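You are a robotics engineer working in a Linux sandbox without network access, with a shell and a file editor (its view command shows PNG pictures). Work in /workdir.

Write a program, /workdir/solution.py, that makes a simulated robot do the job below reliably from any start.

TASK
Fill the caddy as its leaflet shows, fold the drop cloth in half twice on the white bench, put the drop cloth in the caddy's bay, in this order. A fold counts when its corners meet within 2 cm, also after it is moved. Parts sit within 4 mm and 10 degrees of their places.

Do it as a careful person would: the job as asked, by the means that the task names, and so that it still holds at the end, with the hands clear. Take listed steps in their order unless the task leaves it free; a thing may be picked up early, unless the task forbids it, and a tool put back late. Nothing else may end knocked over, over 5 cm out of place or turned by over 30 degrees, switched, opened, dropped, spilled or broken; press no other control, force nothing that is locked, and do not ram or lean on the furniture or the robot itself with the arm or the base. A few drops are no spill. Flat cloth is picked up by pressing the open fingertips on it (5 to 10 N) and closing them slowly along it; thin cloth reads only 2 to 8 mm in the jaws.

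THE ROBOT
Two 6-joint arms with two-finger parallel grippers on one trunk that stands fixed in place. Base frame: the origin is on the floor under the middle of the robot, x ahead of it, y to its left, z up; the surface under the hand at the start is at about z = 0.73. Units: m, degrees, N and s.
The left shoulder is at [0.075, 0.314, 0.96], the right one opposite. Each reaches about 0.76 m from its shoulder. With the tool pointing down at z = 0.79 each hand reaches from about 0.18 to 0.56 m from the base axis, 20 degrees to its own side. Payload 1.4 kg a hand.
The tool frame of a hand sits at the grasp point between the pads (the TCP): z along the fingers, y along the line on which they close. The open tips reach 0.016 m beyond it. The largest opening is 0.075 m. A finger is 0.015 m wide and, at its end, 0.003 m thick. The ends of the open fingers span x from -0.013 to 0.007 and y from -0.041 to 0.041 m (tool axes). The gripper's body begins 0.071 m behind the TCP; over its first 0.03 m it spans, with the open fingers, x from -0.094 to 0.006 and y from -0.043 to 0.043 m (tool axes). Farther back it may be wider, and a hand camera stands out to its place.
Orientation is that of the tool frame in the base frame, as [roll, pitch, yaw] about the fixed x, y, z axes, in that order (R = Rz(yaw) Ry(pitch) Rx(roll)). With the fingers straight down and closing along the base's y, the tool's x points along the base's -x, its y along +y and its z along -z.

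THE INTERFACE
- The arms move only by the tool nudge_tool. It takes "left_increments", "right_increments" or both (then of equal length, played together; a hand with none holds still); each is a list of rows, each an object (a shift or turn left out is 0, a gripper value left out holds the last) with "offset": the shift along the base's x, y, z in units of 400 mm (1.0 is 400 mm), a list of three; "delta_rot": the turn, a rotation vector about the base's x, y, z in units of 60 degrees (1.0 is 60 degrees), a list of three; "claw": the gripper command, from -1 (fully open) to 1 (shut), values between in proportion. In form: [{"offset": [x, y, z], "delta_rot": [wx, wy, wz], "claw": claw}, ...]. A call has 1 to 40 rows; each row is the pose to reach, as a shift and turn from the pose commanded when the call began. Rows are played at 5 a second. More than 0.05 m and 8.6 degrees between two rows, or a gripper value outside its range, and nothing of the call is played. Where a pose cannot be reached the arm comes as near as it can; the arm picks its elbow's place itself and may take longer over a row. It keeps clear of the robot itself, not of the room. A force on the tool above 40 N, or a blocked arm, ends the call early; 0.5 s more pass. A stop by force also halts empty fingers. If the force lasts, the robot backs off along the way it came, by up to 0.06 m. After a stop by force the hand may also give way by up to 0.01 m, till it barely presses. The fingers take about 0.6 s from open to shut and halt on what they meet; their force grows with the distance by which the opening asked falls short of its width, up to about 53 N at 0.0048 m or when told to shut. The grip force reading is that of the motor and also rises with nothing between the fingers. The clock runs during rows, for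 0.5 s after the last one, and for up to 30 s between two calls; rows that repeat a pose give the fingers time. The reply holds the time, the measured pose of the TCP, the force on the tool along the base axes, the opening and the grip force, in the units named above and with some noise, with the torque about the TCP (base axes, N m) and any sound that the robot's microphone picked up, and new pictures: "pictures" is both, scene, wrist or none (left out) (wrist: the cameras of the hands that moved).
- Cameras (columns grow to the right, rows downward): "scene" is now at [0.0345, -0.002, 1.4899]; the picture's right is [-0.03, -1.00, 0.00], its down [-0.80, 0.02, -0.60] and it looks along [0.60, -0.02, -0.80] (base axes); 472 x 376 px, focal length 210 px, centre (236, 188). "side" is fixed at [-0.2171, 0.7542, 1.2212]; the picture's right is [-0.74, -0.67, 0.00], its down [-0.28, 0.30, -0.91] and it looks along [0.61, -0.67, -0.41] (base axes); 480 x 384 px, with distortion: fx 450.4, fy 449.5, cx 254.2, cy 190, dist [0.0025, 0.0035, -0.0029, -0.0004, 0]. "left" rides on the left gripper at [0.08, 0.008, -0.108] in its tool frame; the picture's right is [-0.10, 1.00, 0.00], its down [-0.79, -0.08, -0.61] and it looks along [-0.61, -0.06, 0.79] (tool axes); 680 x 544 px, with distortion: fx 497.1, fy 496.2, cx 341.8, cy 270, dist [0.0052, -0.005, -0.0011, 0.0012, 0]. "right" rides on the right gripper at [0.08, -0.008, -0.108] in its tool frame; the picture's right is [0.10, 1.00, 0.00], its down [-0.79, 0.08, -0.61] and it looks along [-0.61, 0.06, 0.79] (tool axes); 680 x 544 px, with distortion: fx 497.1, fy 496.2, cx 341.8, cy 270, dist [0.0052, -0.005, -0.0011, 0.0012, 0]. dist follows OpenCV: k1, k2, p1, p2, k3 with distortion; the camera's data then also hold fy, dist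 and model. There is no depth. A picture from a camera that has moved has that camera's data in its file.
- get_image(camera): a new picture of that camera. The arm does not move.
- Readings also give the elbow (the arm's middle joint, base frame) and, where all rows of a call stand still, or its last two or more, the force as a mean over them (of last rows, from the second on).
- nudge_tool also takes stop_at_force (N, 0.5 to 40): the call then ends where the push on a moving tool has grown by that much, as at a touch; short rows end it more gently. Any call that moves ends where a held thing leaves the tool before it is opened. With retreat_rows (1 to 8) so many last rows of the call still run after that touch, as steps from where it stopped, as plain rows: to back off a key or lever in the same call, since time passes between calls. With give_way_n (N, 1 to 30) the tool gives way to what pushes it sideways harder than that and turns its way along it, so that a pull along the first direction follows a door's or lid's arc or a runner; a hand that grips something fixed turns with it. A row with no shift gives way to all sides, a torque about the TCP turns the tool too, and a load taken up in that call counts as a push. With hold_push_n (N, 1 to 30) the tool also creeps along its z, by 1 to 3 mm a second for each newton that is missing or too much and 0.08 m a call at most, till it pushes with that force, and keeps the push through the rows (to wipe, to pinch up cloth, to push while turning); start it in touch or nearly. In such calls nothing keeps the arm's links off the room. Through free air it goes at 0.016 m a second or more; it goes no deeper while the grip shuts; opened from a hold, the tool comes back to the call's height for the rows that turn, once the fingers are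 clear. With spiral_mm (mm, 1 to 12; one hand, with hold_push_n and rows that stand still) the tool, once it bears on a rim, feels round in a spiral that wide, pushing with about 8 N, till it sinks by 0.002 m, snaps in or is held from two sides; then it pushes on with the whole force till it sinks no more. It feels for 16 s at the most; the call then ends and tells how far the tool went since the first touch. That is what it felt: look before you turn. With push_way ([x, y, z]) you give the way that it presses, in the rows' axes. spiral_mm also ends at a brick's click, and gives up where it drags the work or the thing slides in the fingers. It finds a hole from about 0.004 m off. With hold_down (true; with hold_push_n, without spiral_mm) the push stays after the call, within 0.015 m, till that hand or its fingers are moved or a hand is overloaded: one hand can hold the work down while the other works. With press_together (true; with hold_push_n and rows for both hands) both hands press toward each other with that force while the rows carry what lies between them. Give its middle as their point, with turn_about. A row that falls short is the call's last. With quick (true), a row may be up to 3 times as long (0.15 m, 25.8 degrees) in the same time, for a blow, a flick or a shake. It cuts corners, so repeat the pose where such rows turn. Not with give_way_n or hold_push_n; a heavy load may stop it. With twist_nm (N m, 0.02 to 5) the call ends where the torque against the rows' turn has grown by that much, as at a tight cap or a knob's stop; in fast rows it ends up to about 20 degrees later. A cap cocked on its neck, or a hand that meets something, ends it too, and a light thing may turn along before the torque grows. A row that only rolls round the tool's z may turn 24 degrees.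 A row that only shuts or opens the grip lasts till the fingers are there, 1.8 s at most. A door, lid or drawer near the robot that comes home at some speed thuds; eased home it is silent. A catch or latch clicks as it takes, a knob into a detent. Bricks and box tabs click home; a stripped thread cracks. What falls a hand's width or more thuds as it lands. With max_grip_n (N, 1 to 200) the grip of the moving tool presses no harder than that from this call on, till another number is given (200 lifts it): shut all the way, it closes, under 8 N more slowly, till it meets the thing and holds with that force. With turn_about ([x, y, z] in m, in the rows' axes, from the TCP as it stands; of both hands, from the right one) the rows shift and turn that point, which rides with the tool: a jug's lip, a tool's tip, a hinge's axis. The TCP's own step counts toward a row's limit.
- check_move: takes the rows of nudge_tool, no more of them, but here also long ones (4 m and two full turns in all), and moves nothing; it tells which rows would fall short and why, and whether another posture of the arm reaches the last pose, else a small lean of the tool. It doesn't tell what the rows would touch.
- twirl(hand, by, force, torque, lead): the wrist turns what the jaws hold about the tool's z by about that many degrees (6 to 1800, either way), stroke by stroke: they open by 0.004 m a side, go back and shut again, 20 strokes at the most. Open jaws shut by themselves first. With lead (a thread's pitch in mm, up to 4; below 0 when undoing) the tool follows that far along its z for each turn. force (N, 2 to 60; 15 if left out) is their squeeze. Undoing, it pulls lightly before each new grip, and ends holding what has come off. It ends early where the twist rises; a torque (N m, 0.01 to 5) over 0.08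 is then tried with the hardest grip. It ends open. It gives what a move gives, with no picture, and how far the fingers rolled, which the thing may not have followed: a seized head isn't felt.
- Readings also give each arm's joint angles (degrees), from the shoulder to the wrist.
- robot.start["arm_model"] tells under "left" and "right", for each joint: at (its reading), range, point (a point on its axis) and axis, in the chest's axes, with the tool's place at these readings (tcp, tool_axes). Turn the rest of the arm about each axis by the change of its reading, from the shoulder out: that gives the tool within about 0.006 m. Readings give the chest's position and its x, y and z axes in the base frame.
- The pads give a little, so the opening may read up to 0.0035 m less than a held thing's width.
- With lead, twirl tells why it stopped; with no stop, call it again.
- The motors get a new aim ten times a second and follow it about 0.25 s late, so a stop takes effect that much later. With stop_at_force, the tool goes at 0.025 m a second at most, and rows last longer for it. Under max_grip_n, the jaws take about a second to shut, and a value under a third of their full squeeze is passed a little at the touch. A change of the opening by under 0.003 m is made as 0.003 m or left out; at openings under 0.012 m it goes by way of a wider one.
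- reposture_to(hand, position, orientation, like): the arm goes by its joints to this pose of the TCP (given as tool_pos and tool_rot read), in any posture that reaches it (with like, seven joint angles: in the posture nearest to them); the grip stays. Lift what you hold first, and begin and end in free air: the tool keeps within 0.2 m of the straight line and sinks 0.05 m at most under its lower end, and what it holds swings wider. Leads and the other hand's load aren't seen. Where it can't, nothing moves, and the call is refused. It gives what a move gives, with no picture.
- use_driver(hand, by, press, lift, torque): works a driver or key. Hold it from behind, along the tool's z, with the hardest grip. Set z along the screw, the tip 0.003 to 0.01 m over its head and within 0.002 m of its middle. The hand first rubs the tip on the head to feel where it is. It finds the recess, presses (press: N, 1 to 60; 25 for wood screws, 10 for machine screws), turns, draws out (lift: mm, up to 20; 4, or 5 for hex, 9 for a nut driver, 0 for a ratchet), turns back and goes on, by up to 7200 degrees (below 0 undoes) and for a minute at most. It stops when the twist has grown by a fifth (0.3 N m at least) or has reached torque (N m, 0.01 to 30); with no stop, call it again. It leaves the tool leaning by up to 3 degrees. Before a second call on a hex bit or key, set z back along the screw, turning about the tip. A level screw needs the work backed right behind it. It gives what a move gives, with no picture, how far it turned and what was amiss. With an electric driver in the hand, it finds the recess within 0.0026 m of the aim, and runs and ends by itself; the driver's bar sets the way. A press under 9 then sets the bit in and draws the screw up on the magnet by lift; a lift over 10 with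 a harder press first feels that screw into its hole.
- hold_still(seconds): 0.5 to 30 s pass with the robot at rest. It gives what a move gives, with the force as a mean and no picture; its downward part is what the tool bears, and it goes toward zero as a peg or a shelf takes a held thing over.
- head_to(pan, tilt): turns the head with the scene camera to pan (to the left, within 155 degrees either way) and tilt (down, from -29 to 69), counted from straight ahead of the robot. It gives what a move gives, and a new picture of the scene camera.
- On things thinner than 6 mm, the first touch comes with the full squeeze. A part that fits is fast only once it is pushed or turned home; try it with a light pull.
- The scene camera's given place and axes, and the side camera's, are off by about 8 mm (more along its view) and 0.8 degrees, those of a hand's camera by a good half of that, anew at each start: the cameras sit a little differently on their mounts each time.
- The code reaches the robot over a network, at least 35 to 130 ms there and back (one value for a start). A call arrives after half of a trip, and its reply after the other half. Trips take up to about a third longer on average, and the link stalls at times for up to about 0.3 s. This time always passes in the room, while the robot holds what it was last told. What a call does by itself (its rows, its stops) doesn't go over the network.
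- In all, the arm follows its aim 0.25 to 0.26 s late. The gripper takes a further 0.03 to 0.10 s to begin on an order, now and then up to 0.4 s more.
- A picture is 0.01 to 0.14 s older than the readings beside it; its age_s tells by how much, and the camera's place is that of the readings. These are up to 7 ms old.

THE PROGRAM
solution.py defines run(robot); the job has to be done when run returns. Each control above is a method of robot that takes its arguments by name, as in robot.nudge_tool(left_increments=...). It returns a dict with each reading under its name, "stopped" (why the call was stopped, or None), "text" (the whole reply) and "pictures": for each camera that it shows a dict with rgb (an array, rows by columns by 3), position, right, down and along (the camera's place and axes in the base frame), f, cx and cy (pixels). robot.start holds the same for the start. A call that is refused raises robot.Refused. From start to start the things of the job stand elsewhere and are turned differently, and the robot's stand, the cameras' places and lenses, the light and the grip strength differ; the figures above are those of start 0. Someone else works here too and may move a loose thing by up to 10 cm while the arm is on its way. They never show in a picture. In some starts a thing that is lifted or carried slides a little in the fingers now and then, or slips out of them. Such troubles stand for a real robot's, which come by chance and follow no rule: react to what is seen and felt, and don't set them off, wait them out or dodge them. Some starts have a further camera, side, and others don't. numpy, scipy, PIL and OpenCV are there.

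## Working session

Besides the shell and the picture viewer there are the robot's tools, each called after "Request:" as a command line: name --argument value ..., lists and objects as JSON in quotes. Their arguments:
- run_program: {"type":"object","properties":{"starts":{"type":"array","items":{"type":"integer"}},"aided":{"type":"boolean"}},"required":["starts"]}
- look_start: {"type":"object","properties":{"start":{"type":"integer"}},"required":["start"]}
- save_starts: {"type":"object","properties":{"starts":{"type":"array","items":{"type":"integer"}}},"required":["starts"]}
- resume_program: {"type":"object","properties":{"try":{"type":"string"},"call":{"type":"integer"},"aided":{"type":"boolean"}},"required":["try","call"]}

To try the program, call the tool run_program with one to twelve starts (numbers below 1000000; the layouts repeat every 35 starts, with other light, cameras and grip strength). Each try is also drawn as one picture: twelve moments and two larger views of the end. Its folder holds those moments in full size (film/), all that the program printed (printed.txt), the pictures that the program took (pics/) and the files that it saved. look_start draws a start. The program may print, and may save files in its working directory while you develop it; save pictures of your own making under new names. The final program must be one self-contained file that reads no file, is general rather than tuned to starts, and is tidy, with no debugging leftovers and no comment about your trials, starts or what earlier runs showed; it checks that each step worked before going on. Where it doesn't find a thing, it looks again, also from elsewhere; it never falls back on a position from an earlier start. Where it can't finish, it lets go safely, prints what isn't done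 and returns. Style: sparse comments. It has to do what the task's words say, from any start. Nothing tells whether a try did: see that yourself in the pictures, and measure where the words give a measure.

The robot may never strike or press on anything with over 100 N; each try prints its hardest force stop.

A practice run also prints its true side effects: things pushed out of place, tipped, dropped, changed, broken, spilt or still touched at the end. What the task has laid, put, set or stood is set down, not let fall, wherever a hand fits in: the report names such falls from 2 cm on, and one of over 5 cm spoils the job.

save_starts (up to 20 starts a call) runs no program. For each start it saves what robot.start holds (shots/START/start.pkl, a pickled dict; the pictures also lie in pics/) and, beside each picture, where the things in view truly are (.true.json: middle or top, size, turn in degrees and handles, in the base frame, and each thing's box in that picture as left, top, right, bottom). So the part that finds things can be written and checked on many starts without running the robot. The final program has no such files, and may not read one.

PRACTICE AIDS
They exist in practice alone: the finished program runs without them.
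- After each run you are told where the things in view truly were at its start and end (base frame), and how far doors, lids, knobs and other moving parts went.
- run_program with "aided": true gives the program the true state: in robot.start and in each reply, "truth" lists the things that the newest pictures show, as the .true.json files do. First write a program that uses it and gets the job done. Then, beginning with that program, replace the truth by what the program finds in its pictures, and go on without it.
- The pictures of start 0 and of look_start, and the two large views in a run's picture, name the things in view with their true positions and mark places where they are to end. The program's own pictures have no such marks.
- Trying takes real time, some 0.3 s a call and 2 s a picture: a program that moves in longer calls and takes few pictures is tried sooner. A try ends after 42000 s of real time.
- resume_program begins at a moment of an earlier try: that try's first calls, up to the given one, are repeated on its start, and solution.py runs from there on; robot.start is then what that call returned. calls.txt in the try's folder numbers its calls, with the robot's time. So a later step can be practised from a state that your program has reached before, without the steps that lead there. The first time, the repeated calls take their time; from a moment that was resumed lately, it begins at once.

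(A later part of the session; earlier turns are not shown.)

Request:
run_program --starts '[1,2,3,5,7,8,12,13,15,16,19]' --aided true

```text
start 1: the program ran to its end; ended at 151 s after 81 calls; force stops 0; side effects: drop cloth is still touched; picture: runs/030_start1/film.png
truly, at the start (base frame, m): paint caddy middle [0.388, -0.405, 0.748], turned -81.0 degrees; red paint pot middle [0.282, 0.275, 0.764], turned -7.0 degrees; yellow paint pot middle [0.55, 0.272, 0.745], turned 87.0 degrees; green paint pot middle [0.23, 0.196, 0.764], turned 110.0 degrees; blue paint pot middle [0.359, 0.35, 0.752], turned -53.0 degrees; black paint pot middle [0.302, 0.342, 0.752], turned 129.0 degrees; stencil brush middle [0.475, 0.298, 0.791], turned -90.0 degrees; stencil brush middle [0.475, 0.246, 0.791], turned -90.0 degrees; stencil brush middle [0.475, 0.194, 0.791], turned -90.0 degrees; drop cloth middle [0.395, -0.02, 0.731], its own corners [[0.195, 0.127, 0.731], [0.197, -0.168, 0.731], [0.593, -0.166, 0.731], [0.593, 0.125, 0.731]], 99% lying open; white bench top [0.495, -0.27, 0.73], turned -90.0 degrees; caddy's bay top [0.442, -0.397, 0.736], turned -81.0 degrees; brown project board middle [0.37, 0.245, 0.745], turned -90.0 degrees; paint caddy leaflet middle [0.714, -0.039, 0.863], turned -90.0 degrees
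truly, at the end (base frame, m): paint caddy middle [0.388, -0.405, 0.748], turned -81.0 degrees; red paint pot middle [0.282, 0.275, 0.764], turned -7.0 degrees; yellow paint pot middle [0.55, 0.272, 0.745], turned 87.0 degrees; green paint pot middle [0.23, 0.196, 0.764], turned 110.0 degrees; blue paint pot middle [0.359, 0.35, 0.752], turned -53.0 degrees; black paint pot middle [0.302, 0.342, 0.752], turned 129.0 degrees; stencil brush middle [0.475, 0.298, 0.791], turned -90.0 degrees; stencil brush middle [0.475, 0.246, 0.791], turned -90.0 degrees; stencil brush middle [0.475, 0.194, 0.791], turned -90.0 degrees; drop cloth middle [0.478, -0.016, 0.748], its own corners [[0.341, -0.04, 0.735], [0.346, -0.045, 0.736], [0.466, -0.151, 0.733], [0.505, 0.004, 0.731]], 27% lying open; white bench top [0.495, -0.27, 0.73], turned -90.0 degrees; brown project board middle [0.37, 0.245, 0.745], turned -90.0 degrees; paint caddy leaflet middle [0.714, -0.039, 0.863], turned -90.0 degrees; tile collage leaflet middle [0.564, 0.03, 0.508], turned -90.0 degrees
ERR

start 2: the program ran to its end; ended at 229 s after 94 calls; force stops 0; side effects: none; picture: runs/030_start2/film.png
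truly, at the start (base frame, m): paint caddy middle [0.532, -0.352, 0.748], turned -73.0 degrees; red paint pot middle [0.638, 0.333, 0.745], turned 95.0 degrees; yellow paint pot middle [0.51, 0.31, 0.764], turned 71.0 degrees; green paint pot middle [0.354, 0.388, 0.745], turned 7.0 degrees; blue paint pot middle [0.295, 0.261, 0.752], turned -104.0 degrees; white paint pot middle [0.542, 0.205, 0.752], turned -159.0 degrees; black paint pot middle [0.552, 0.422, 0.752], turned 22.0 degrees; stencil brush middle [0.557, 0.351, 0.791], turned -84.0 degrees; stencil brush middle [0.563, 0.3, 0.791], turned -84.0 degrees; stencil brush middle [0.568, 0.248, 0.791], turned -84.0 degrees; drop cloth middle [0.445, 0.03, 0.731], its own corners [[0.245, 0.177, 0.731], [0.247, -0.118, 0.731], [0.643, -0.116, 0.731], [0.643, 0.175, 0.731]], 99% lying open; white bench top [0.545, -0.22, 0.73], turned -90.0 degrees; caddy's bay top [0.585, -0.336, 0.736], turned -73.0 degrees; brown project board middle [0.459, 0.288, 0.745], turned -84.0 degrees
truly, at the end (base frame, m): paint caddy middle [0.532, -0.352, 0.748], turned -73.0 degrees; red paint pot middle [0.638, 0.333, 0.745], turned 95.0 degrees; yellow paint pot middle [0.51, 0.31, 0.764], turned 71.0 degrees; green paint pot middle [0.354, 0.388, 0.745], turned 7.0 degrees; blue paint pot middle [0.295, 0.261, 0.752], turned -104.0 degrees; white paint pot middle [0.542, 0.205, 0.752], turned -159.0 degrees; black paint pot middle [0.552, 0.422, 0.752], turned 22.0 degrees; stencil brush middle [0.557, 0.351, 0.791], turned -84.0 degrees; stencil brush middle [0.563, 0.3, 0.791], turned -84.0 degrees; stencil brush middle [0.568, 0.248, 0.791], turned -84.0 degrees; drop cloth middle [0.616, -0.338, 0.743], its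 own corners [[0.653, -0.227, 0.737], [0.629, -0.225, 0.744], [0.607, -0.225, 0.752], [0.643, -0.223, 0.737]], 27% lying open; white bench top [0.545, -0.22, 0.73], turned -90.0 degrees; caddy's bay top [0.585, -0.336, 0.736], turned -73.0 degrees

start 3: the program ran to its end; ended at 223 s after 95 calls; force stops 0; side effects: none; picture: runs/030_start3/film.png
truly, at the start (base frame, m): paint caddy middle [0.483, -0.323, 0.748], turned 82.0 degrees; red paint pot middle [0.518, 0.361, 0.752], turned 51.0 degrees; yellow paint pot middle [0.646, 0.196, 0.752], turned -145.0 degrees; green paint pot middle [0.62, 0.272, 0.752], turned 55.0 degrees; blue paint pot middle [0.488, 0.179, 0.764], turned -91.0 degrees; white paint pot middle [0.393, 0.356, 0.745], turned 176.0 degrees; black paint pot middle [0.305, 0.362, 0.752], turned -56.0 degrees; stencil brush middle [0.543, 0.273, 0.791], turned -94.0 degrees; stencil brush middle [0.539, 0.221, 0.791], turned -94.0 degrees; stencil brush middle [0.535, 0.169, 0.791], turned -94.0 degrees; drop cloth middle [0.495, -0.02, 0.731], its own corners [[0.295, 0.127, 0.731], [0.297, -0.168, 0.731], [0.693, -0.166, 0.731], [0.693, 0.125, 0.731]], 99% lying open; white bench top [0.595, -0.27, 0.73], turned -90.0 degrees; caddy's bay top [0.428, -0.316, 0.736], turned 82.0 degrees; brown project board middle [0.434, 0.229, 0.745], turned -94.0 degrees
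truly, at the end (base frame, m): paint caddy middle [0.483, -0.323, 0.748], turned 82.0 degrees; red paint pot middle [0.518, 0.361, 0.752], turned 51.0 degrees; yellow paint pot middle [0.646, 0.196, 0.752], turned -145.0 degrees; green paint pot middle [0.62, 0.272, 0.752], turned 55.0 degrees; blue paint pot middle [0.488, 0.179, 0.764], turned -91.0 degrees; white paint pot middle [0.393, 0.356, 0.745], turned 176.0 degrees; black paint pot middle [0.305, 0.362, 0.752], turned -56.0 degrees; stencil brush middle [0.543, 0.273, 0.791], turned -94.0 degrees; stencil brush middle [0.539, 0.221, 0.791], turned -94.0 degrees; stencil brush middle [0.535, 0.169, 0.791], turned -94.0 degrees; drop cloth middle [0.419, -0.29, 0.747], its own corners [[0.365, -0.385, 0.737], [0.338, -0.374, 0.742], [0.36, -0.39, 0.744], [0.364, -0.389, 0.739]], 25% lying open; white bench top [0.595, -0.27, 0.73], turned -90.0 degrees; caddy's bay top [0.428, -0.316, 0.736], turned 82.0 degrees

start 5: the program ran to its end; ended at 205 s after 95 calls; force stops 0; side effects: none; picture: runs/030_start5/film.png
truly, at the start (base frame, m): paint caddy middle [0.509, -0.343, 0.748], turned 167.0 degrees; red paint pot middle [0.387, 0.524, 0.752], turned 116.0 degrees; yellow paint pot middle [0.31, 0.499, 0.752], turned -164.0 degrees; green paint pot middle [0.612, 0.471, 0.745], turned -72.0 degrees; blue paint pot middle [0.448, 0.435, 0.764], turned 38.0 degrees; white paint pot middle [0.331, 0.28, 0.753], turned -127.0 degrees; black paint pot middle [0.325, 0.405, 0.764], turned 84.0 degrees; stencil brush middle [0.535, 0.432, 0.791], turned -87.0 degrees; stencil brush middle [0.538, 0.38, 0.791], turned -87.0 degrees; stencil brush middle [0.541, 0.328,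 0.791], turned -87.0 degrees; drop cloth middle [0.445, 0.13, 0.731], its own corners [[0.245, 0.277, 0.731], [0.247, -0.018, 0.731], [0.643, -0.016, 0.731], [0.643, 0.275, 0.731]], 99% lying open; white bench top [0.545, -0.12, 0.73], turned -90.0 degrees; brown project board middle [0.433, 0.375, 0.745], turned -87.0 degrees
truly, at the end (base frame, m): paint caddy middle [0.509, -0.343, 0.748], turned 167.0 degrees; red paint pot middle [0.387, 0.524, 0.752], turned 116.0 degrees; yellow paint pot middle [0.31, 0.499, 0.752], turned -164.0 degrees; green paint pot middle [0.612, 0.471, 0.745], turned -72.0 degrees; blue paint pot middle [0.448, 0.435, 0.764], turned 38.0 degrees; white paint pot middle [0.388, 0.281, 0.752], turned -66.0 degrees; black paint pot middle [0.325, 0.405, 0.764], turned 84.0 degrees; stencil brush middle [0.535, 0.432, 0.791], turned -87.0 degrees; stencil brush middle [0.538, 0.38, 0.791], turned -87.0 degrees; stencil brush middle [0.541, 0.328, 0.791], turned -87.0 degrees; drop cloth middle [0.522, -0.38, 0.747], its own corners [[0.445, -0.301, 0.737], [0.451, -0.291, 0.743], [0.444, -0.295, 0.742], [0.445, -0.299, 0.739]], 22% lying open; white bench top [0.545, -0.12, 0.73], turned -90.0 degrees; caddy's bay top [0.497, -0.396, 0.736], turned 167.0 degrees

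start 7: the program ran to its end; ended at 203 s after 90 calls; force stops 0; side effects: none; picture: runs/030_start7/film.png
truly, at the start (base frame, m): paint caddy middle [0.419, -0.316, 0.748], turned -94.0 degrees; red paint pot middle [0.333, 0.286, 0.764], turned 71.0 degrees; yellow paint pot middle [0.566, 0.276, 0.752], turned 147.0 degrees; green paint pot middle [0.38, 0.372, 0.752], turned 52.0 degrees; blue paint pot middle [0.483, 0.399, 0.752], turned -45.0 degrees; white paint pot middle [0.235, 0.415, 0.752], turned -143.0 degrees; black paint pot middle [0.268, 0.224, 0.764], turned -127.0 degrees; stencil brush middle [0.469, 0.334, 0.791], turned -85.0 degrees; stencil brush middle [0.474, 0.283, 0.791], turned -85.0 degrees; stencil brush middle [0.479, 0.231, 0.791], turned -85.0 degrees; drop cloth middle [0.431, 0.046, 0.732], its own corners [[0.24, 0.199, 0.75], [0.226, -0.092, 0.731], [0.623, -0.109, 0.731], [0.635, 0.181, 0.731]], 100% lying open; white bench top [0.545, -0.22, 0.73], turned -90.0 degrees; caddy's bay top [0.474, -0.319, 0.736], turned -94.0 degrees; brown project board middle [0.369, 0.273, 0.745], turned -85.0 degrees
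truly, at the end (base frame, m): paint caddy middle [0.419, -0.316, 0.748], turned -94.0 degrees; red paint pot middle [0.333, 0.286, 0.764], turned 71.0 degrees; yellow paint pot middle [0.566, 0.276, 0.752], turned 147.0 degrees; green paint pot middle [0.38, 0.372, 0.752], turned 52.0 degrees; blue paint pot middle [0.483, 0.399, 0.752], turned -45.0 degrees; white paint pot middle [0.235, 0.415, 0.752], turned -143.0 degrees; black paint pot middle [0.268, 0.224, 0.764], turned -127.0 degrees; stencil brush middle [0.469, 0.334, 0.791], turned -85.0 degrees; stencil brush middle [0.474, 0.283, 0.791], turned -85.0 degrees; stencil brush middle [0.479, 0.231, 0.791], turned -85.0 degrees; drop cloth middle [0.465, -0.288, 0.744], its own corners [[0.385, -0.371, 0.737], [0.385, -0.37, 0.744], [0.385, -0.374, 0.743], [0.387, -0.371, 0.739]], 23% lying open; white bench top [0.545, -0.22, 0.73], turned -90.0 degrees; caddy's bay top [0.474, -0.319, 0.736], turned -94.0 degrees

start 8: the program ran to its end; ended at 150 s after 77 calls; force stops 0; side effects: drop cloth is still touched; picture: runs/030_start8/film.png
truly, at the start (base frame, m): paint caddy middle [0.437, -0.273, 0.748], turned -94.0 degrees; red paint pot middle [0.31, 0.425, 0.752], turned -180.0 degrees; yellow paint pot middle [0.407, 0.43, 0.752], turned 80.0 degrees; green paint pot middle [0.593, 0.278, 0.745], turned -83.0 degrees; blue paint pot middle [0.293, 0.256, 0.764], turned 173.0 degrees; white paint pot middle [0.55, 0.4, 0.752], turned -136.0 degrees; black paint pot middle [0.21, 0.289, 0.752], turned -1.0 degrees; stencil brush middle [0.515, 0.341, 0.791], turned -84.0 degrees; stencil brush middle [0.521, 0.29, 0.791], turned -84.0 degrees; stencil brush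 middle [0.526, 0.238, 0.791], turned -84.0 degrees; drop cloth middle [0.445, 0.049, 0.731], its own corners [[0.236, 0.182, 0.731], [0.257, -0.112, 0.731], [0.653, -0.083, 0.731], [0.632, 0.206, 0.731]], 100% lying open; caddy's bay top [0.492, -0.277, 0.736], turned -94.0 degrees; brown project board middle [0.416, 0.279, 0.745], turned -84.0 degrees
truly, at the end (base frame, m): paint caddy middle [0.437, -0.273, 0.748], turned -94.0 degrees; red paint pot middle [0.31, 0.425, 0.752], turned -180.0 degrees; yellow paint pot middle [0.407, 0.43, 0.752], turned 80.0 degrees; green paint pot middle [0.593, 0.278, 0.745], turned -83.0 degrees; blue paint pot middle [0.293, 0.256, 0.764], turned 173.0 degrees; white paint pot middle [0.55, 0.4, 0.752], turned -136.0 degrees; black paint pot middle [0.21, 0.289, 0.752], turned -1.0 degrees; stencil brush middle [0.515, 0.341, 0.791], turned -84.0 degrees; stencil brush middle [0.521, 0.29, 0.791], turned -84.0 degrees; stencil brush middle [0.526, 0.238, 0.791], turned -84.0 degrees; drop cloth middle [0.478, -0.004, 0.75], its own corners [[0.334, -0.008, 0.747], [0.338, -0.021, 0.741], [0.477, -0.146, 0.733], [0.488, 0.027, 0.731]], 27% lying open; white bench top [0.545, -0.22, 0.73], turned -90.0 degrees; brown project board middle [0.416, 0.279, 0.745], turned -84.0 degrees; paint caddy leaflet middle [0.773, 0.022, 0.863], turned -89.0 degrees
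ERR

start 12: the program ran to its end; ended at 216 s after 91 calls; force stops 0; side effects: none; picture: runs/030_start12/film.png
truly, at the start (base frame, m): paint caddy middle [0.463, -0.342, 0.748], turned -95.0 degrees; red paint pot middle [0.3, 0.4, 0.752], turned 131.0 degrees; yellow paint pot middle [0.246, 0.281, 0.764], turned 99.0 degrees; green paint pot middle [0.268, 0.222, 0.764], turned -112.0 degrees; blue paint pot middle [0.575, 0.367, 0.752], turned 54.0 degrees; white paint pot middle [0.485, 0.413, 0.752], turned -81.0 degrees; black paint pot middle [0.553, 0.236, 0.752], turned -104.0 degrees; stencil brush middle [0.487, 0.341, 0.791], turned -87.0 degrees; stencil brush middle [0.49, 0.289, 0.791], turned -87.0 degrees; stencil brush middle [0.493, 0.237, 0.791], turned -87.0 degrees; drop cloth middle [0.445, 0.03, 0.731], its own corners [[0.245, 0.177, 0.731], [0.247, -0.118, 0.731], [0.643, -0.116, 0.731], [0.643, 0.175, 0.731]], 99% lying open; white bench top [0.545, -0.22, 0.73], turned -90.0 degrees; caddy's bay top [0.518, -0.347, 0.736], turned -95.0 degrees; brown project board middle [0.385, 0.283, 0.745], turned -87.0 degrees
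truly, at the end (base frame, m): paint caddy middle [0.463, -0.342, 0.748], turned -95.0 degrees; red paint pot middle [0.3, 0.4, 0.752], turned 131.0 degrees; yellow paint pot middle [0.246, 0.281, 0.764], turned 99.0 degrees; green paint pot middle [0.268, 0.222, 0.764], turned -112.0 degrees; blue paint pot middle [0.575, 0.367, 0.752], turned 54.0 degrees; white paint pot middle [0.485, 0.413, 0.752], turned -81.0 degrees; black paint pot middle [0.553, 0.236, 0.752], turned -104.0 degrees; stencil brush middle [0.487, 0.341, 0.791], turned -87.0 degrees; stencil brush middle [0.49, 0.289, 0.791], turned -87.0 degrees; stencil brush middle [0.493, 0.237, 0.791], turned -87.0 degrees; drop cloth middle [0.504, -0.326, 0.743], its own corners [[0.418, -0.387, 0.737], [0.415, -0.399, 0.758], [0.422, -0.412, 0.75], [0.432, -0.412, 0.743]], 25% lying open; white bench top [0.545, -0.22, 0.73], turned -90.0 degrees; caddy's bay top [0.518, -0.347, 0.736], turned -95.0 degrees

start 13: the program ran to its end; ended at 210 s after 88 calls; force stops 0; side effects: drop cloth is still touched; picture: runs/030_start13/film.png
truly, at the start (base frame, m): paint caddy middle [0.467, -0.285, 0.748], turned -172.0 degrees; red paint pot middle [0.314, 0.478, 0.752], turned 119.0 degrees; yellow paint pot middle [0.387, 0.371, 0.764], turned -169.0 degrees; green paint pot middle [0.574, 0.453, 0.752], turned -55.0 degrees; blue paint pot middle [0.566, 0.374, 0.752], turned -176.0 degrees; white paint pot middle [0.475, 0.53, 0.752], turned -91.0 degrees; black paint pot middle [0.427, 0.317, 0.764], turned -116.0 degrees; stencil brush middle [0.486, 0.424, 0.791], turned -94.0 degrees; stencil brush middle [0.483, 0.372, 0.791], turned -94.0 degrees; stencil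 brush middle [0.479, 0.32, 0.791], turned -94.0 degrees; drop cloth middle [0.445, 0.13, 0.731], its own corners [[0.245, 0.277, 0.731], [0.247, -0.018, 0.731], [0.643, -0.016, 0.731], [0.643, 0.275, 0.731]], 99% lying open; white bench top [0.545, -0.12, 0.73], turned -90.0 degrees; caddy's bay top [0.474, -0.34, 0.736], turned -172.0 degrees; brown project board middle [0.378, 0.38, 0.745], turned -94.0 degrees
truly, at the end (base frame, m): paint caddy middle [0.467, -0.285, 0.748], turned -172.0 degrees; red paint pot middle [0.314, 0.478, 0.752], turned 119.0 degrees; yellow paint pot middle [0.387, 0.371, 0.764], turned -169.0 degrees; green paint pot middle [0.574, 0.453, 0.752], turned -55.0 degrees; blue paint pot middle [0.566, 0.374, 0.752], turned -176.0 degrees; white paint pot middle [0.475, 0.53, 0.752], turned -91.0 degrees; black paint pot middle [0.427, 0.317, 0.764], turned -116.0 degrees; stencil brush middle [0.486, 0.424, 0.791], turned -94.0 degrees; stencil brush middle [0.483, 0.372, 0.791], turned -94.0 degrees; stencil brush middle [0.479, 0.32, 0.791], turned -94.0 degrees; drop cloth middle [0.425, -0.297, 0.863], its own corners [[0.435, -0.299, 0.977], [0.44, -0.291, 0.985], [0.442, -0.287, 0.98], [0.443, -0.282, 0.968]], 9% lying open; white bench top [0.545, -0.12, 0.73], turned -90.0 degrees; caddy's bay top [0.474, -0.34, 0.736], turned -172.0 degrees; brown project board middle [0.378, 0.38, 0.745], turned -94.0 degrees
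ERR

start 15: the program ran to its end; ended at 236 s after 106 calls; force stops 0; side effects: none; picture: runs/030_start15/film.png
truly, at the start (base frame, m): paint caddy middle [0.398, -0.405, 0.748], turned 14.0 degrees; red paint pot middle [0.582, 0.341, 0.745], turned 93.0 degrees; yellow paint pot middle [0.458, 0.252, 0.764], turned 102.0 degrees; green paint pot middle [0.354, 0.42, 0.752], turned -46.0 degrees; blue paint pot middle [0.591, 0.286, 0.752], turned 74.0 degrees; white paint pot middle [0.467, 0.431, 0.752], turned -70.0 degrees; black paint pot middle [0.412, 0.223, 0.764], turned -72.0 degrees; stencil brush middle [0.497, 0.347, 0.791], turned -85.0 degrees; stencil brush middle [0.502, 0.295, 0.791], turned -85.0 degrees; stencil brush middle [0.506, 0.243, 0.791], turned -85.0 degrees; drop cloth middle [0.445, 0.03, 0.731], its own corners [[0.245, 0.177, 0.731], [0.247, -0.118, 0.731], [0.643, -0.116, 0.731], [0.643, 0.175, 0.731]], 99% lying open; white bench top [0.545, -0.22, 0.73], turned -90.0 degrees; caddy's bay top [0.385, -0.351, 0.736], turned 14.0 degrees; brown project board middle [0.397, 0.286, 0.745], turned -85.0 degrees
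truly, at the end (base frame, m): paint caddy middle [0.398, -0.405, 0.748], turned 14.0 degrees; red paint pot middle [0.582, 0.341, 0.745], turned 93.0 degrees; yellow paint pot middle [0.458, 0.252, 0.764], turned 102.0 degrees; green paint pot middle [0.354, 0.42, 0.752], turned -46.0 degrees; blue paint pot middle [0.591, 0.286, 0.752], turned 74.0 degrees; white paint pot middle [0.467, 0.431, 0.752], turned -70.0 degrees; black paint pot middle [0.412, 0.223, 0.764], turned -72.0 degrees; stencil brush middle [0.497, 0.347, 0.791], turned -85.0 degrees; stencil brush middle [0.502, 0.295, 0.791], turned -85.0 degrees; stencil brush middle [0.506, 0.243, 0.791], turned -85.0 degrees; drop cloth middle [0.396, -0.332, 0.748], its own corners [[0.282, -0.286, 0.737], [0.28, -0.293, 0.737], [0.317, -0.378, 0.737], [0.359, -0.343, 0.737]], 29% lying open; white bench top [0.545, -0.22, 0.73], turned -90.0 degrees; caddy's bay top [0.385, -0.351, 0.736], turned 14.0 degrees

start 16: the program ran to its end; ended at 225 s after 91 calls; force stops 0; side effects: none; picture: runs/030_start16/film.png
truly, at the start (base frame, m): paint caddy middle [0.483, -0.393, 0.748], turned 79.0 degrees; red paint pot middle [0.581, 0.352, 0.752], turned 19.0 degrees; yellow paint pot middle [0.272, 0.334, 0.752], turned 32.0 degrees; green paint pot middle [0.412, 0.368, 0.752], turned 144.0 degrees; blue paint pot middle [0.596, 0.193, 0.752], turned -18.0 degrees; white paint pot middle [0.401, 0.254, 0.764], turned 37.0 degrees; black paint pot middle [0.237, 0.202, 0.764], turned -17.0 degrees; stencil brush middle [0.474, 0.279, 0.791], turned -95.0 degrees; stencil brush middle [0.47, 0.227, 0.791], turned -95.0 degrees; stencil brush middle [0.466, 0.176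, 0.791], turned -95.0 degrees; drop cloth middle [0.445, -0.02, 0.731], its own corners [[0.245, 0.127, 0.731], [0.247, -0.168, 0.731], [0.643, -0.166, 0.731], [0.643, 0.125, 0.731]], 99% lying open; white bench top [0.545, -0.27, 0.73], turned -90.0 degrees; caddy's bay top [0.429, -0.383, 0.736], turned 79.0 degrees; brown project board middle [0.365, 0.236, 0.745], turned -95.0 degrees
truly, at the end (base frame, m): paint caddy middle [0.483, -0.393, 0.748], turned 79.0 degrees; red paint pot middle [0.581, 0.352, 0.752], turned 19.0 degrees; yellow paint pot middle [0.272, 0.334, 0.752], turned 32.0 degrees; green paint pot middle [0.412, 0.368, 0.752], turned 144.0 degrees; blue paint pot middle [0.596, 0.193, 0.752], turned -18.0 degrees; white paint pot middle [0.401, 0.254, 0.764], turned 37.0 degrees; black paint pot middle [0.237, 0.202, 0.764], turned -17.0 degrees; stencil brush middle [0.474, 0.279, 0.791], turned -95.0 degrees; stencil brush middle [0.47, 0.227, 0.791], turned -95.0 degrees; stencil brush middle [0.466, 0.176, 0.791], turned -95.0 degrees; drop cloth middle [0.427, -0.356, 0.748], its own corners [[0.354, -0.44, 0.737], [0.339, -0.437, 0.741], [0.348, -0.445, 0.739], [0.363, -0.442, 0.737]], 25% lying open; white bench top [0.545, -0.27, 0.73], turned -90.0 degrees; caddy's bay top [0.429, -0.383, 0.736], turned 79.0 degrees

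start 19: the program ran to its end; ended at 154 s after 78 calls; force stops 0; side effects: drop cloth is still touched; picture: runs/030_start19/film.png
truly, at the start (base frame, m): paint caddy middle [0.52, -0.419, 0.748], turned 162.0 degrees; red paint pot middle [0.223, 0.27, 0.752], turned 121.0 degrees; yellow paint pot middle [0.344, 0.401, 0.752], turned 54.0 degrees; green paint pot middle [0.578, 0.287, 0.752], turned -173.0 degrees; blue paint pot middle [0.567, 0.359, 0.752], turned 11.0 degrees; white paint pot middle [0.211, 0.216, 0.752], turned 163.0 degrees; black paint pot middle [0.228, 0.353, 0.745], turned -90.0 degrees; stencil brush middle [0.5, 0.352, 0.791], turned -90.0 degrees; stencil brush middle [0.5, 0.3, 0.791], turned -90.0 degrees; stencil brush middle [0.5, 0.248, 0.791], turned -90.0 degrees; drop cloth middle [0.46, 0.03, 0.731], its own corners [[0.257, 0.173, 0.731], [0.265, -0.122, 0.731], [0.661, -0.112, 0.731], [0.655, 0.178, 0.731]], 100% lying open; white bench top [0.545, -0.22, 0.73], turned -90.0 degrees; caddy's bay top [0.503, -0.471, 0.736], turned 162.0 degrees; brown project board middle [0.395, 0.3, 0.745], turned -90.0 degrees
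truly, at the end (base frame, m): paint caddy middle [0.52, -0.419, 0.748], turned 162.0 degrees; red paint pot middle [0.223, 0.27, 0.752], turned 121.0 degrees; yellow paint pot middle [0.344, 0.401, 0.752], turned 54.0 degrees; green paint pot middle [0.578, 0.287, 0.752], turned -173.0 degrees; blue paint pot middle [0.567, 0.359, 0.752], turned 11.0 degrees; white paint pot middle [0.211, 0.216, 0.752], turned 163.0 degrees; black paint pot middle [0.228, 0.353, 0.745], turned -90.0 degrees; stencil brush middle [0.5, 0.352, 0.791], turned -90.0 degrees; stencil brush middle [0.5, 0.3, 0.791], turned -90.0 degrees; stencil brush middle [0.5, 0.248, 0.791], turned -90.0 degrees; drop cloth middle [0.479, -0.015, 0.746], its own corners [[0.349, -0.02, 0.731], [0.347, -0.018, 0.736], [0.442, -0.156, 0.734], [0.512, 0.028, 0.731]], 27% lying open; white bench top [0.545, -0.22, 0.73], turned -90.0 degrees; brown project board middle [0.395, 0.3, 0.745], turned -90.0 degrees; paint caddy leaflet middle [0.77, 0.071, 0.863], turned -92.0 degrees; tile collage leaflet middle [0.614, 0.08, 0.508], turned -90.0 degrees
ERR
```

```bash
cd /workdir; for s in 1 2 3 5 7 8 12 13 15 16 19; do echo "== $s"; grep -E ">> .*(located Half|pinched|located Quarter)| over " runs/030_start$s/log.txt | sed -n '3,9p' | grep -v 'Sheet' | sed -E 's/^ *(>> )?[0-9]+ t[0-9]+ //; s/located //; s/\[ ?[-0-9. ]+\] share//' | tr -d "'" | tr '\n' ';' | tr -s ' ' | cut -c1-520; echo; done
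```

```text
== 1
Half 0.87 [[2.9,2.4],[4.8,-1.0],[8.0,-3.3],[4.7,-0.1]] ;over [[-1.0,-0.2,9.1]];pinched w [2.2,24.3] moved [[-29,-37],[-13,19],[-4,4],[-2,-3]];over [[-0.3,-1.0,8.7]];pinched w [2.2,1.9] moved [[7,-1],[15,-5],[14,-4],[5,1]];Quarter 0.67 [[-1.5,-4.0],[3.3,-12.7],[129.9,-102.7],[154.9,54.2]] 167;

== 2
Half 0.83 [[4.8,0.2],[6.6,-3.9],[18.4,-16.7],[-3.1,-15.0]] ;over [[0.1,0.2,9.2]];pinched w [2.5,24.1] moved [[-29,-34],[-14,18],[-16,16],[-20,-24]];over [[1.6,-0.5,8.6]];pinched w [2.5,2.5] moved [[10,0],[24,0],[23,1],[8,2]];Quarter 0.68 [[2.4,1.8],[4.3,-16.4],[18.7,-35.3],[-1.1,-4.4]] 40;Quarter 0.80 [[-12.6,12.8],[5.7,-2.8],[23.6,-15.6],[-6.8,3.8]] 48;

== 3
Half 0.80 [[8.8,-1.1],[5.8,-0.9],[13.4,-4.2],[11.9,-3.5]] ;over [[-0.1,-0.5,10.5]];pinched w [4.2,23.9] moved [[-15,-20],[-20,39],[-14,21],[-13,-18]];over [[-0.3,-0.2,8.1]];pinched w [4.2,2.1] moved [[10,3],[7,0],[6,2],[9,3]];Quarter 0.83 [[24.0,-5.6],[1.3,0.6],[24.5,-15.1],[26.6,-12.1]] 28;Quarter 0.74 [[28.5,-14.3],[3.7,0.9],[22.8,-18.4],[26.9,-18.1]] 30;

== 5
Half 0.81 [[2.6,1.9],[4.8,-1.4],[7.8,-2.5],[6.9,0.9]] ;over [[-3.5,-2.1,7.7]];pinched w [4.0,24.4] moved [[-11,-18],[-10,22],[-11,20],[-10,-17]];over [[-2.5,0.3,8.4]];pinched w [4.0,3.0] moved [[11,0],[25,-3],[23,-2],[9,0]];Quarter 0.88 [[6.5,11.8],[2.5,2.6],[6.5,-1.6],[10.5,3.4]] 14;Quarter 0.99 [[10.3,-11.7],[0.6,-5.2],[4.3,-12.4],[8.3,-11.6]] 13;

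== 7
Half 0.90 [[1.7,2.0],[2.7,-2.1],[4.9,-2.6],[9.5,1.9]] ;over [[-0.3,0.7,9.8]];pinched w [3.2,24.3] moved [[-12,-20],[-11,20],[-11,20],[-11,-18]];over [[0.3,-0.1,9.0]];pinched w [3.2,3.2] moved [[10,1],[26,-1],[23,3],[10,1]];Quarter 0.83 [[1.9,16.5],[-0.2,5.0],[3.7,5.7],[7.0,10.3]] 13;Quarter 0.95 [[2.1,1.5],[2.3,2.5],[1.6,-1.5],[4.1,1.1]] 7;

== 8
Half 0.88 [[3.6,-1.3],[6.6,-4.5],[57.2,-31.4],[10.1,-31.0]] ;over [[-0.1,0.5,9.1]];pinched w [2.3,23.5] moved [[-23,-43],[-17,23],[0,0],[0,0]];over [[0.6,-0.2,8.6]];pinched w [2.3,1.8] moved [[4,6],[9,-3],[14,3],[8,2]];Quarter 0.69 [[-3.7,37.6],[-1.3,2.1],[157.8,-81.9],[131.3,87.6]] 201;

== 12
Half 0.81 [[2.7,-0.3],[4.9,-4.3],[7.9,-5.4],[11.4,-2.0]] ;over [[-0.8,2.2,8.8]];pinched w [2.8,24.2] moved [[-14,-20],[-16,24],[-16,22],[-13,-17]];over [[0.3,-0.1,8.5]];pinched w [2.8,2.0] moved [[13,1],[9,-1],[8,-1],[11,1]];Quarter 0.75 [[7.7,13.8],[3.6,2.3],[15.5,-11.0],[23.7,-6.7]] 26;Quarter 0.92 [[-1.5,25.5],[-6.2,14.1],[-1.1,0.2],[8.8,-1.2]] 29;

== 13
Half 0.89 [[4.7,-1.7],[3.3,-5.1],[7.7,-6.0],[8.5,-3.4]] ;over [[1.5,1.4,9.9]];pinched w [4.0,24.3] moved [[-31,-41],[-13,22],[-14,21],[-14,-17]];over [[0.3,-0.2,9.0]];pinched w [4.0,4.7] moved [[10,5],[12,-1],[14,-1],[10,3]];Quarter 0.96 [[0.5,16.4],[1.3,2.4],[9.5,-0.1],[21.4,1.6]] 26;

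== 15
Half 0.83 [[3.1,-1.5],[4.7,-5.3],[8.5,-6.9],[7.7,-3.7]] ;over [[2.9,0.4,10.5]];pinched w [2.3,24.3] moved [[-11,-18],[-12,22],[-4,8],[-3,-4]];over [[0.8,2.9,8.0]];pinched w [2.3,2.7] moved [[11,3],[20,-3],[21,-3],[11,2]];Quarter 0.80 [[6.8,14.6],[2.3,2.3],[90.4,-45.1],[82.9,59.8]] 105;Quarter 0.60 [[6.4,-41.0],[11.0,-46.6],[101.9,-64.8],[97.2,-10.3]] 98;

== 16
Half 0.85 [[2.2,4.5],[1.4,1.5],[6.8,-1.3],[14.6,2.8]] ;over [[11.7,2.1,17.2]];pinched w [3.8,24.4] moved [[-15,-21],[-12,24],[-12,21],[-14,-19]];over [[0.4,0.9,9.2]];pinched w [3.8,2.5] moved [[16,2],[18,-2],[16,-1],[15,0]];Quarter 0.88 [[18.7,6.2],[1.9,3.2],[12.7,-6.1],[34.4,-2.2]] 33;Quarter 0.99 [[16.3,-3.6],[1.7,0.8],[9.9,-8.0],[25.1,-6.4]] 25;

== 19
Half 0.87 [[2.9,-3.0],[4.9,-5.6],[8.3,-9.4],[6.2,-5.4]] ;over [[1.8,1.8,9.6]];pinched w [2.2,24.0] moved [[-14,-22],[-11,20],[-4,8],[-4,-6]];over [[0.3,-0.2,9.7]];pinched w [2.2,1.9] moved [[11,1],[13,-1],[11,-3],[7,3]];Quarter 0.58 [[10.1,-7.3],[6.1,-12.3],[121.5,-110.7],[150.1,83.8]] 197;
```

```bash
cd /workdir; ls; wc -l src/*.py; cat src/p_cloth.py
```

```text
__pycache__
dev
exp
mk.sh
pics
runs
shots
solution.py
src
src_ctx19
start0
states
tile.py
v
   120 src/a_base.py
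   248 src/b_arm.py
   193 src/c_view.py
   249 src/d_marks.py
   171 src/e_world.py
   171 src/f_hands.py
   269 src/g_parts.py
   143 src/h_grasp.py
   322 src/i_fill.py
   114 src/p_cloth.py
   223 src/q_fold.py
  2223 total


# ------------------------------------------------------ hands for the cloth

TIP = np.array([0.001, 0, 0.0145])


def attitude(heading, lean, towards=None):
    """A hand's heading, and the level vector by which its fingers lean."""
    heading = np.asarray(heading)
    return np.concatenate([heading[..., None], lean * level(heading if towards is None else towards)[..., :2]], -1)


def attitude_of(R):
    lean = np.arccos(-R[2, 2]) * unit(R[:2, 2])
    return np.r_[bearing(-turn([-lean[1], lean[0], 0]) @ R[:, 0]), lean]


def tip_pose(tips, attitudes):
    """Tool poses whose fingertips rest on these points."""
    heading, x, y = np.moveaxis(attitudes, -1, 0)
    R = turn(np.stack([y, -x, 0 * x], -1)) @ hand_frame(heading, 0)
    return tips - R @ TIP + UP * 0.0055 * np.abs(R[..., 2, :1]), R


def unwound(arm, point, heading):
    """The heading, within half a turn of the arm's direction to the point."""
    outward = bearing(point - arm.base)
    return outward + wrap(heading - outward)


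def present(arm):
    """Where the fingertips are, and the hand's attitude."""
    p, R = arm.pose()
    heading, *lean = attitude_of(R)
    return p + R @ TIP, np.r_[unwound(arm, p, heading), lean]


def shortfalls(world, arm, pose, width):
    """By how much the joints' play and the room round hand and wrist fall short of what is wanted, in metres."""
    q, spheres = arm.joints(*pose), hand_spheres(width)
    spheres = spheres[spheres[:, 2] < -0.01]
    centres, radii = arm_spheres(arm.chain(q), width)
    return [*(0.1 * (0.16 - margins(q))).T, 0.016 - trunk_clearance(arm, spheres, *pose), 0.018 - world.clearance(spheres, *pose),
            0.012 - (world.distance(centres[:, WRIST_SPHERES]) - radii[WRIST_SPHERES]).min(-1)]


def fit_attitudes(world, tips, wishes, weights, width, even=()):
    """Hand poses along the ways of the fingertips, with attitudes as near to the wishes as reach and room allow.

    The arms in even keep both fingertips at one height. Also gives the worst shortfall.
    """
    arms, wish = list(tips), np.array(list(wishes.values()))

    def judge(x):
        changes = (x - 10).reshape(wish.shape)
        poses = {arm: tip_pose(np.array(tips[arm]), attitudes) for arm, attitudes in zip(arms, wish + changes)}
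        lacks = [lack for arm in arms for lack in shortfalls(world, arm, poses[arm], width)]
        postures = {arm: arm.q for arm in world.arms if arm.opening == 0} | {arm: arm.joints(*poses[arm]) for arm in arms}
        if len(postures) > 1:
            lacks.append(0.025 - arms_gap(postures, width))
        return changes, poses, np.maximum(lacks, 0)

    def residuals(x):
        changes, poses, lacks = judge(x)
        slopes = [30 * poses[arm][1][:, 2, 1] for arm in even]
        bends = 2 * np.diff(changes, axis=1, prepend=changes[:, :1])
        return np.vstack([150 * lacks, *slopes, *(changes * weights).mT, *bends.mT]).T.ravel()

    # The unknowns are kept away from zero because the solver's steps are relative.
    x, count = np.full(wish.size, 10.0), wish.shape[1]
    near = np.eye(count) + np.eye(count, k=-1)
    pattern = np.tile(np.kron(near, np.ones((len(residuals(x)) // count, 3))), len(arms))
    fits = []
    for nudges in np.random.default_rng(0).uniform(-0.1, 0.1, (5, len(arms), 1, 3)) * np.arange(5)[:, None, None, None]:
        fits.append(least_squares(residuals, x + np.repeat(nudges, count, 1).ravel(), jac_sparsity=pattern,
                                  bounds=(8.9, 11.1), diff_step=1e-3, max_nfev=40, ftol=1e-3))
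        changes, poses, lacks = judge(min(fits, key=lambda fit: fit.cost).x)
        if lacks.max() < 0.004:
            break
    log('   GAPS %.3f' % lacks.max(), np.unravel_index(lacks.argmax(), lacks.shape) if lacks.max() > .004 else '', ' | '.join(' '.join('%d/%d' % (np.degrees(d[0]), np.degrees(norm(d[1:]))) for d in (c[-1:] if count < 5 else c[[3, 6, 9, -1]])) for c in changes))  #D
    return poses, lacks.max()


def first_site(world):
    """Where the cloth is to lie after the first fold: aslant, between caddy and board."""
    caddy = world.caddy.world([(x, y, 0) for x in (-0.105, 0.105) for y in (-0.188, 0.188)])[:, 1].max()
    board = world.board.world([(x, y, 0) for x in (-0.075, 0.075) for y in (-0.145, 0.145)])[:, 1].min()
    middle = np.array([max(0.405, world.sheet.place[0] - 0.075), max(min(0, board - 0.18), caddy + 0.19), 0])
    way = radians(-50)
    return Half([*(middle - 0.1 * level(way))[:2], way])


def second_site(world, right):
    """Where the cloth is to lie after the second fold, so that the right hand gets at its crease and its corners."""
    x, y, yaw = (a.ravel() for a in np.meshgrid(np.arange(0.31, 0.38, 0.015), np.arange(-0.105, 0.12, 0.015), radians(np.arange(-45, 1, 7.5))))

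    def at(along, across, height=0):
        return np.c_[x, y, 0 * x + BENCH + height] + along * level(yaw) + across * level(yaw + pi / 2)

    def lack(tips, heading, lean, towards, width):
        pose = tip_pose(tips, attitude(yaw + radians(heading), radians(lean), yaw + radians(towards)))
        return np.maximum(np.max(shortfalls(world, right, pose, width), 0), 0)

    ground = np.array([at(along, across) for along in np.linspace(-0.01, 0.21, 9) for across in np.linspace(-0.05, 0.155, 9)])
    _, _, board, caddy = world.regions(ground)
    cost = 6 * board.mean(0) + 20 * caddy.mean(0) + 150 * np.maximum(0, 0.012 - world.distance(ground + 0.03 * UP).min(0))
    cost += 100 * np.maximum(0, world.sheet.place[0] - 0.225 - ground[..., 0].min(0))
    cost += np.min([100 * lack(at(0.168, 0.128, 0.009), heading, lean, 60, 0) + lean / 40 + (180 - heading) / 60
                    for heading in (165, 145, 125) for lean in (0, 15, 30, 40)], 0)
    cost += 100 * np.maximum(lack(at(0.03, 0.02, 0.016), 35, 42, 35, 0.07), lack(at(0, 0, 0.04), 35, 42, 35, 0.07))
    best = np.argmin(cost + 2 * np.abs(yaw - radians(-10)) + 10 * np.abs(x - 0.34) + 10 * np.maximum(0, -0.05 - y))
    log('   GAPS SITE %.3f %.3f %.0f cost %.2f' % (x[best], y[best], np.degrees(yaw[best]), cost[best]))  #D
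    return Quarter([x[best], y[best], yaw[best]])
```

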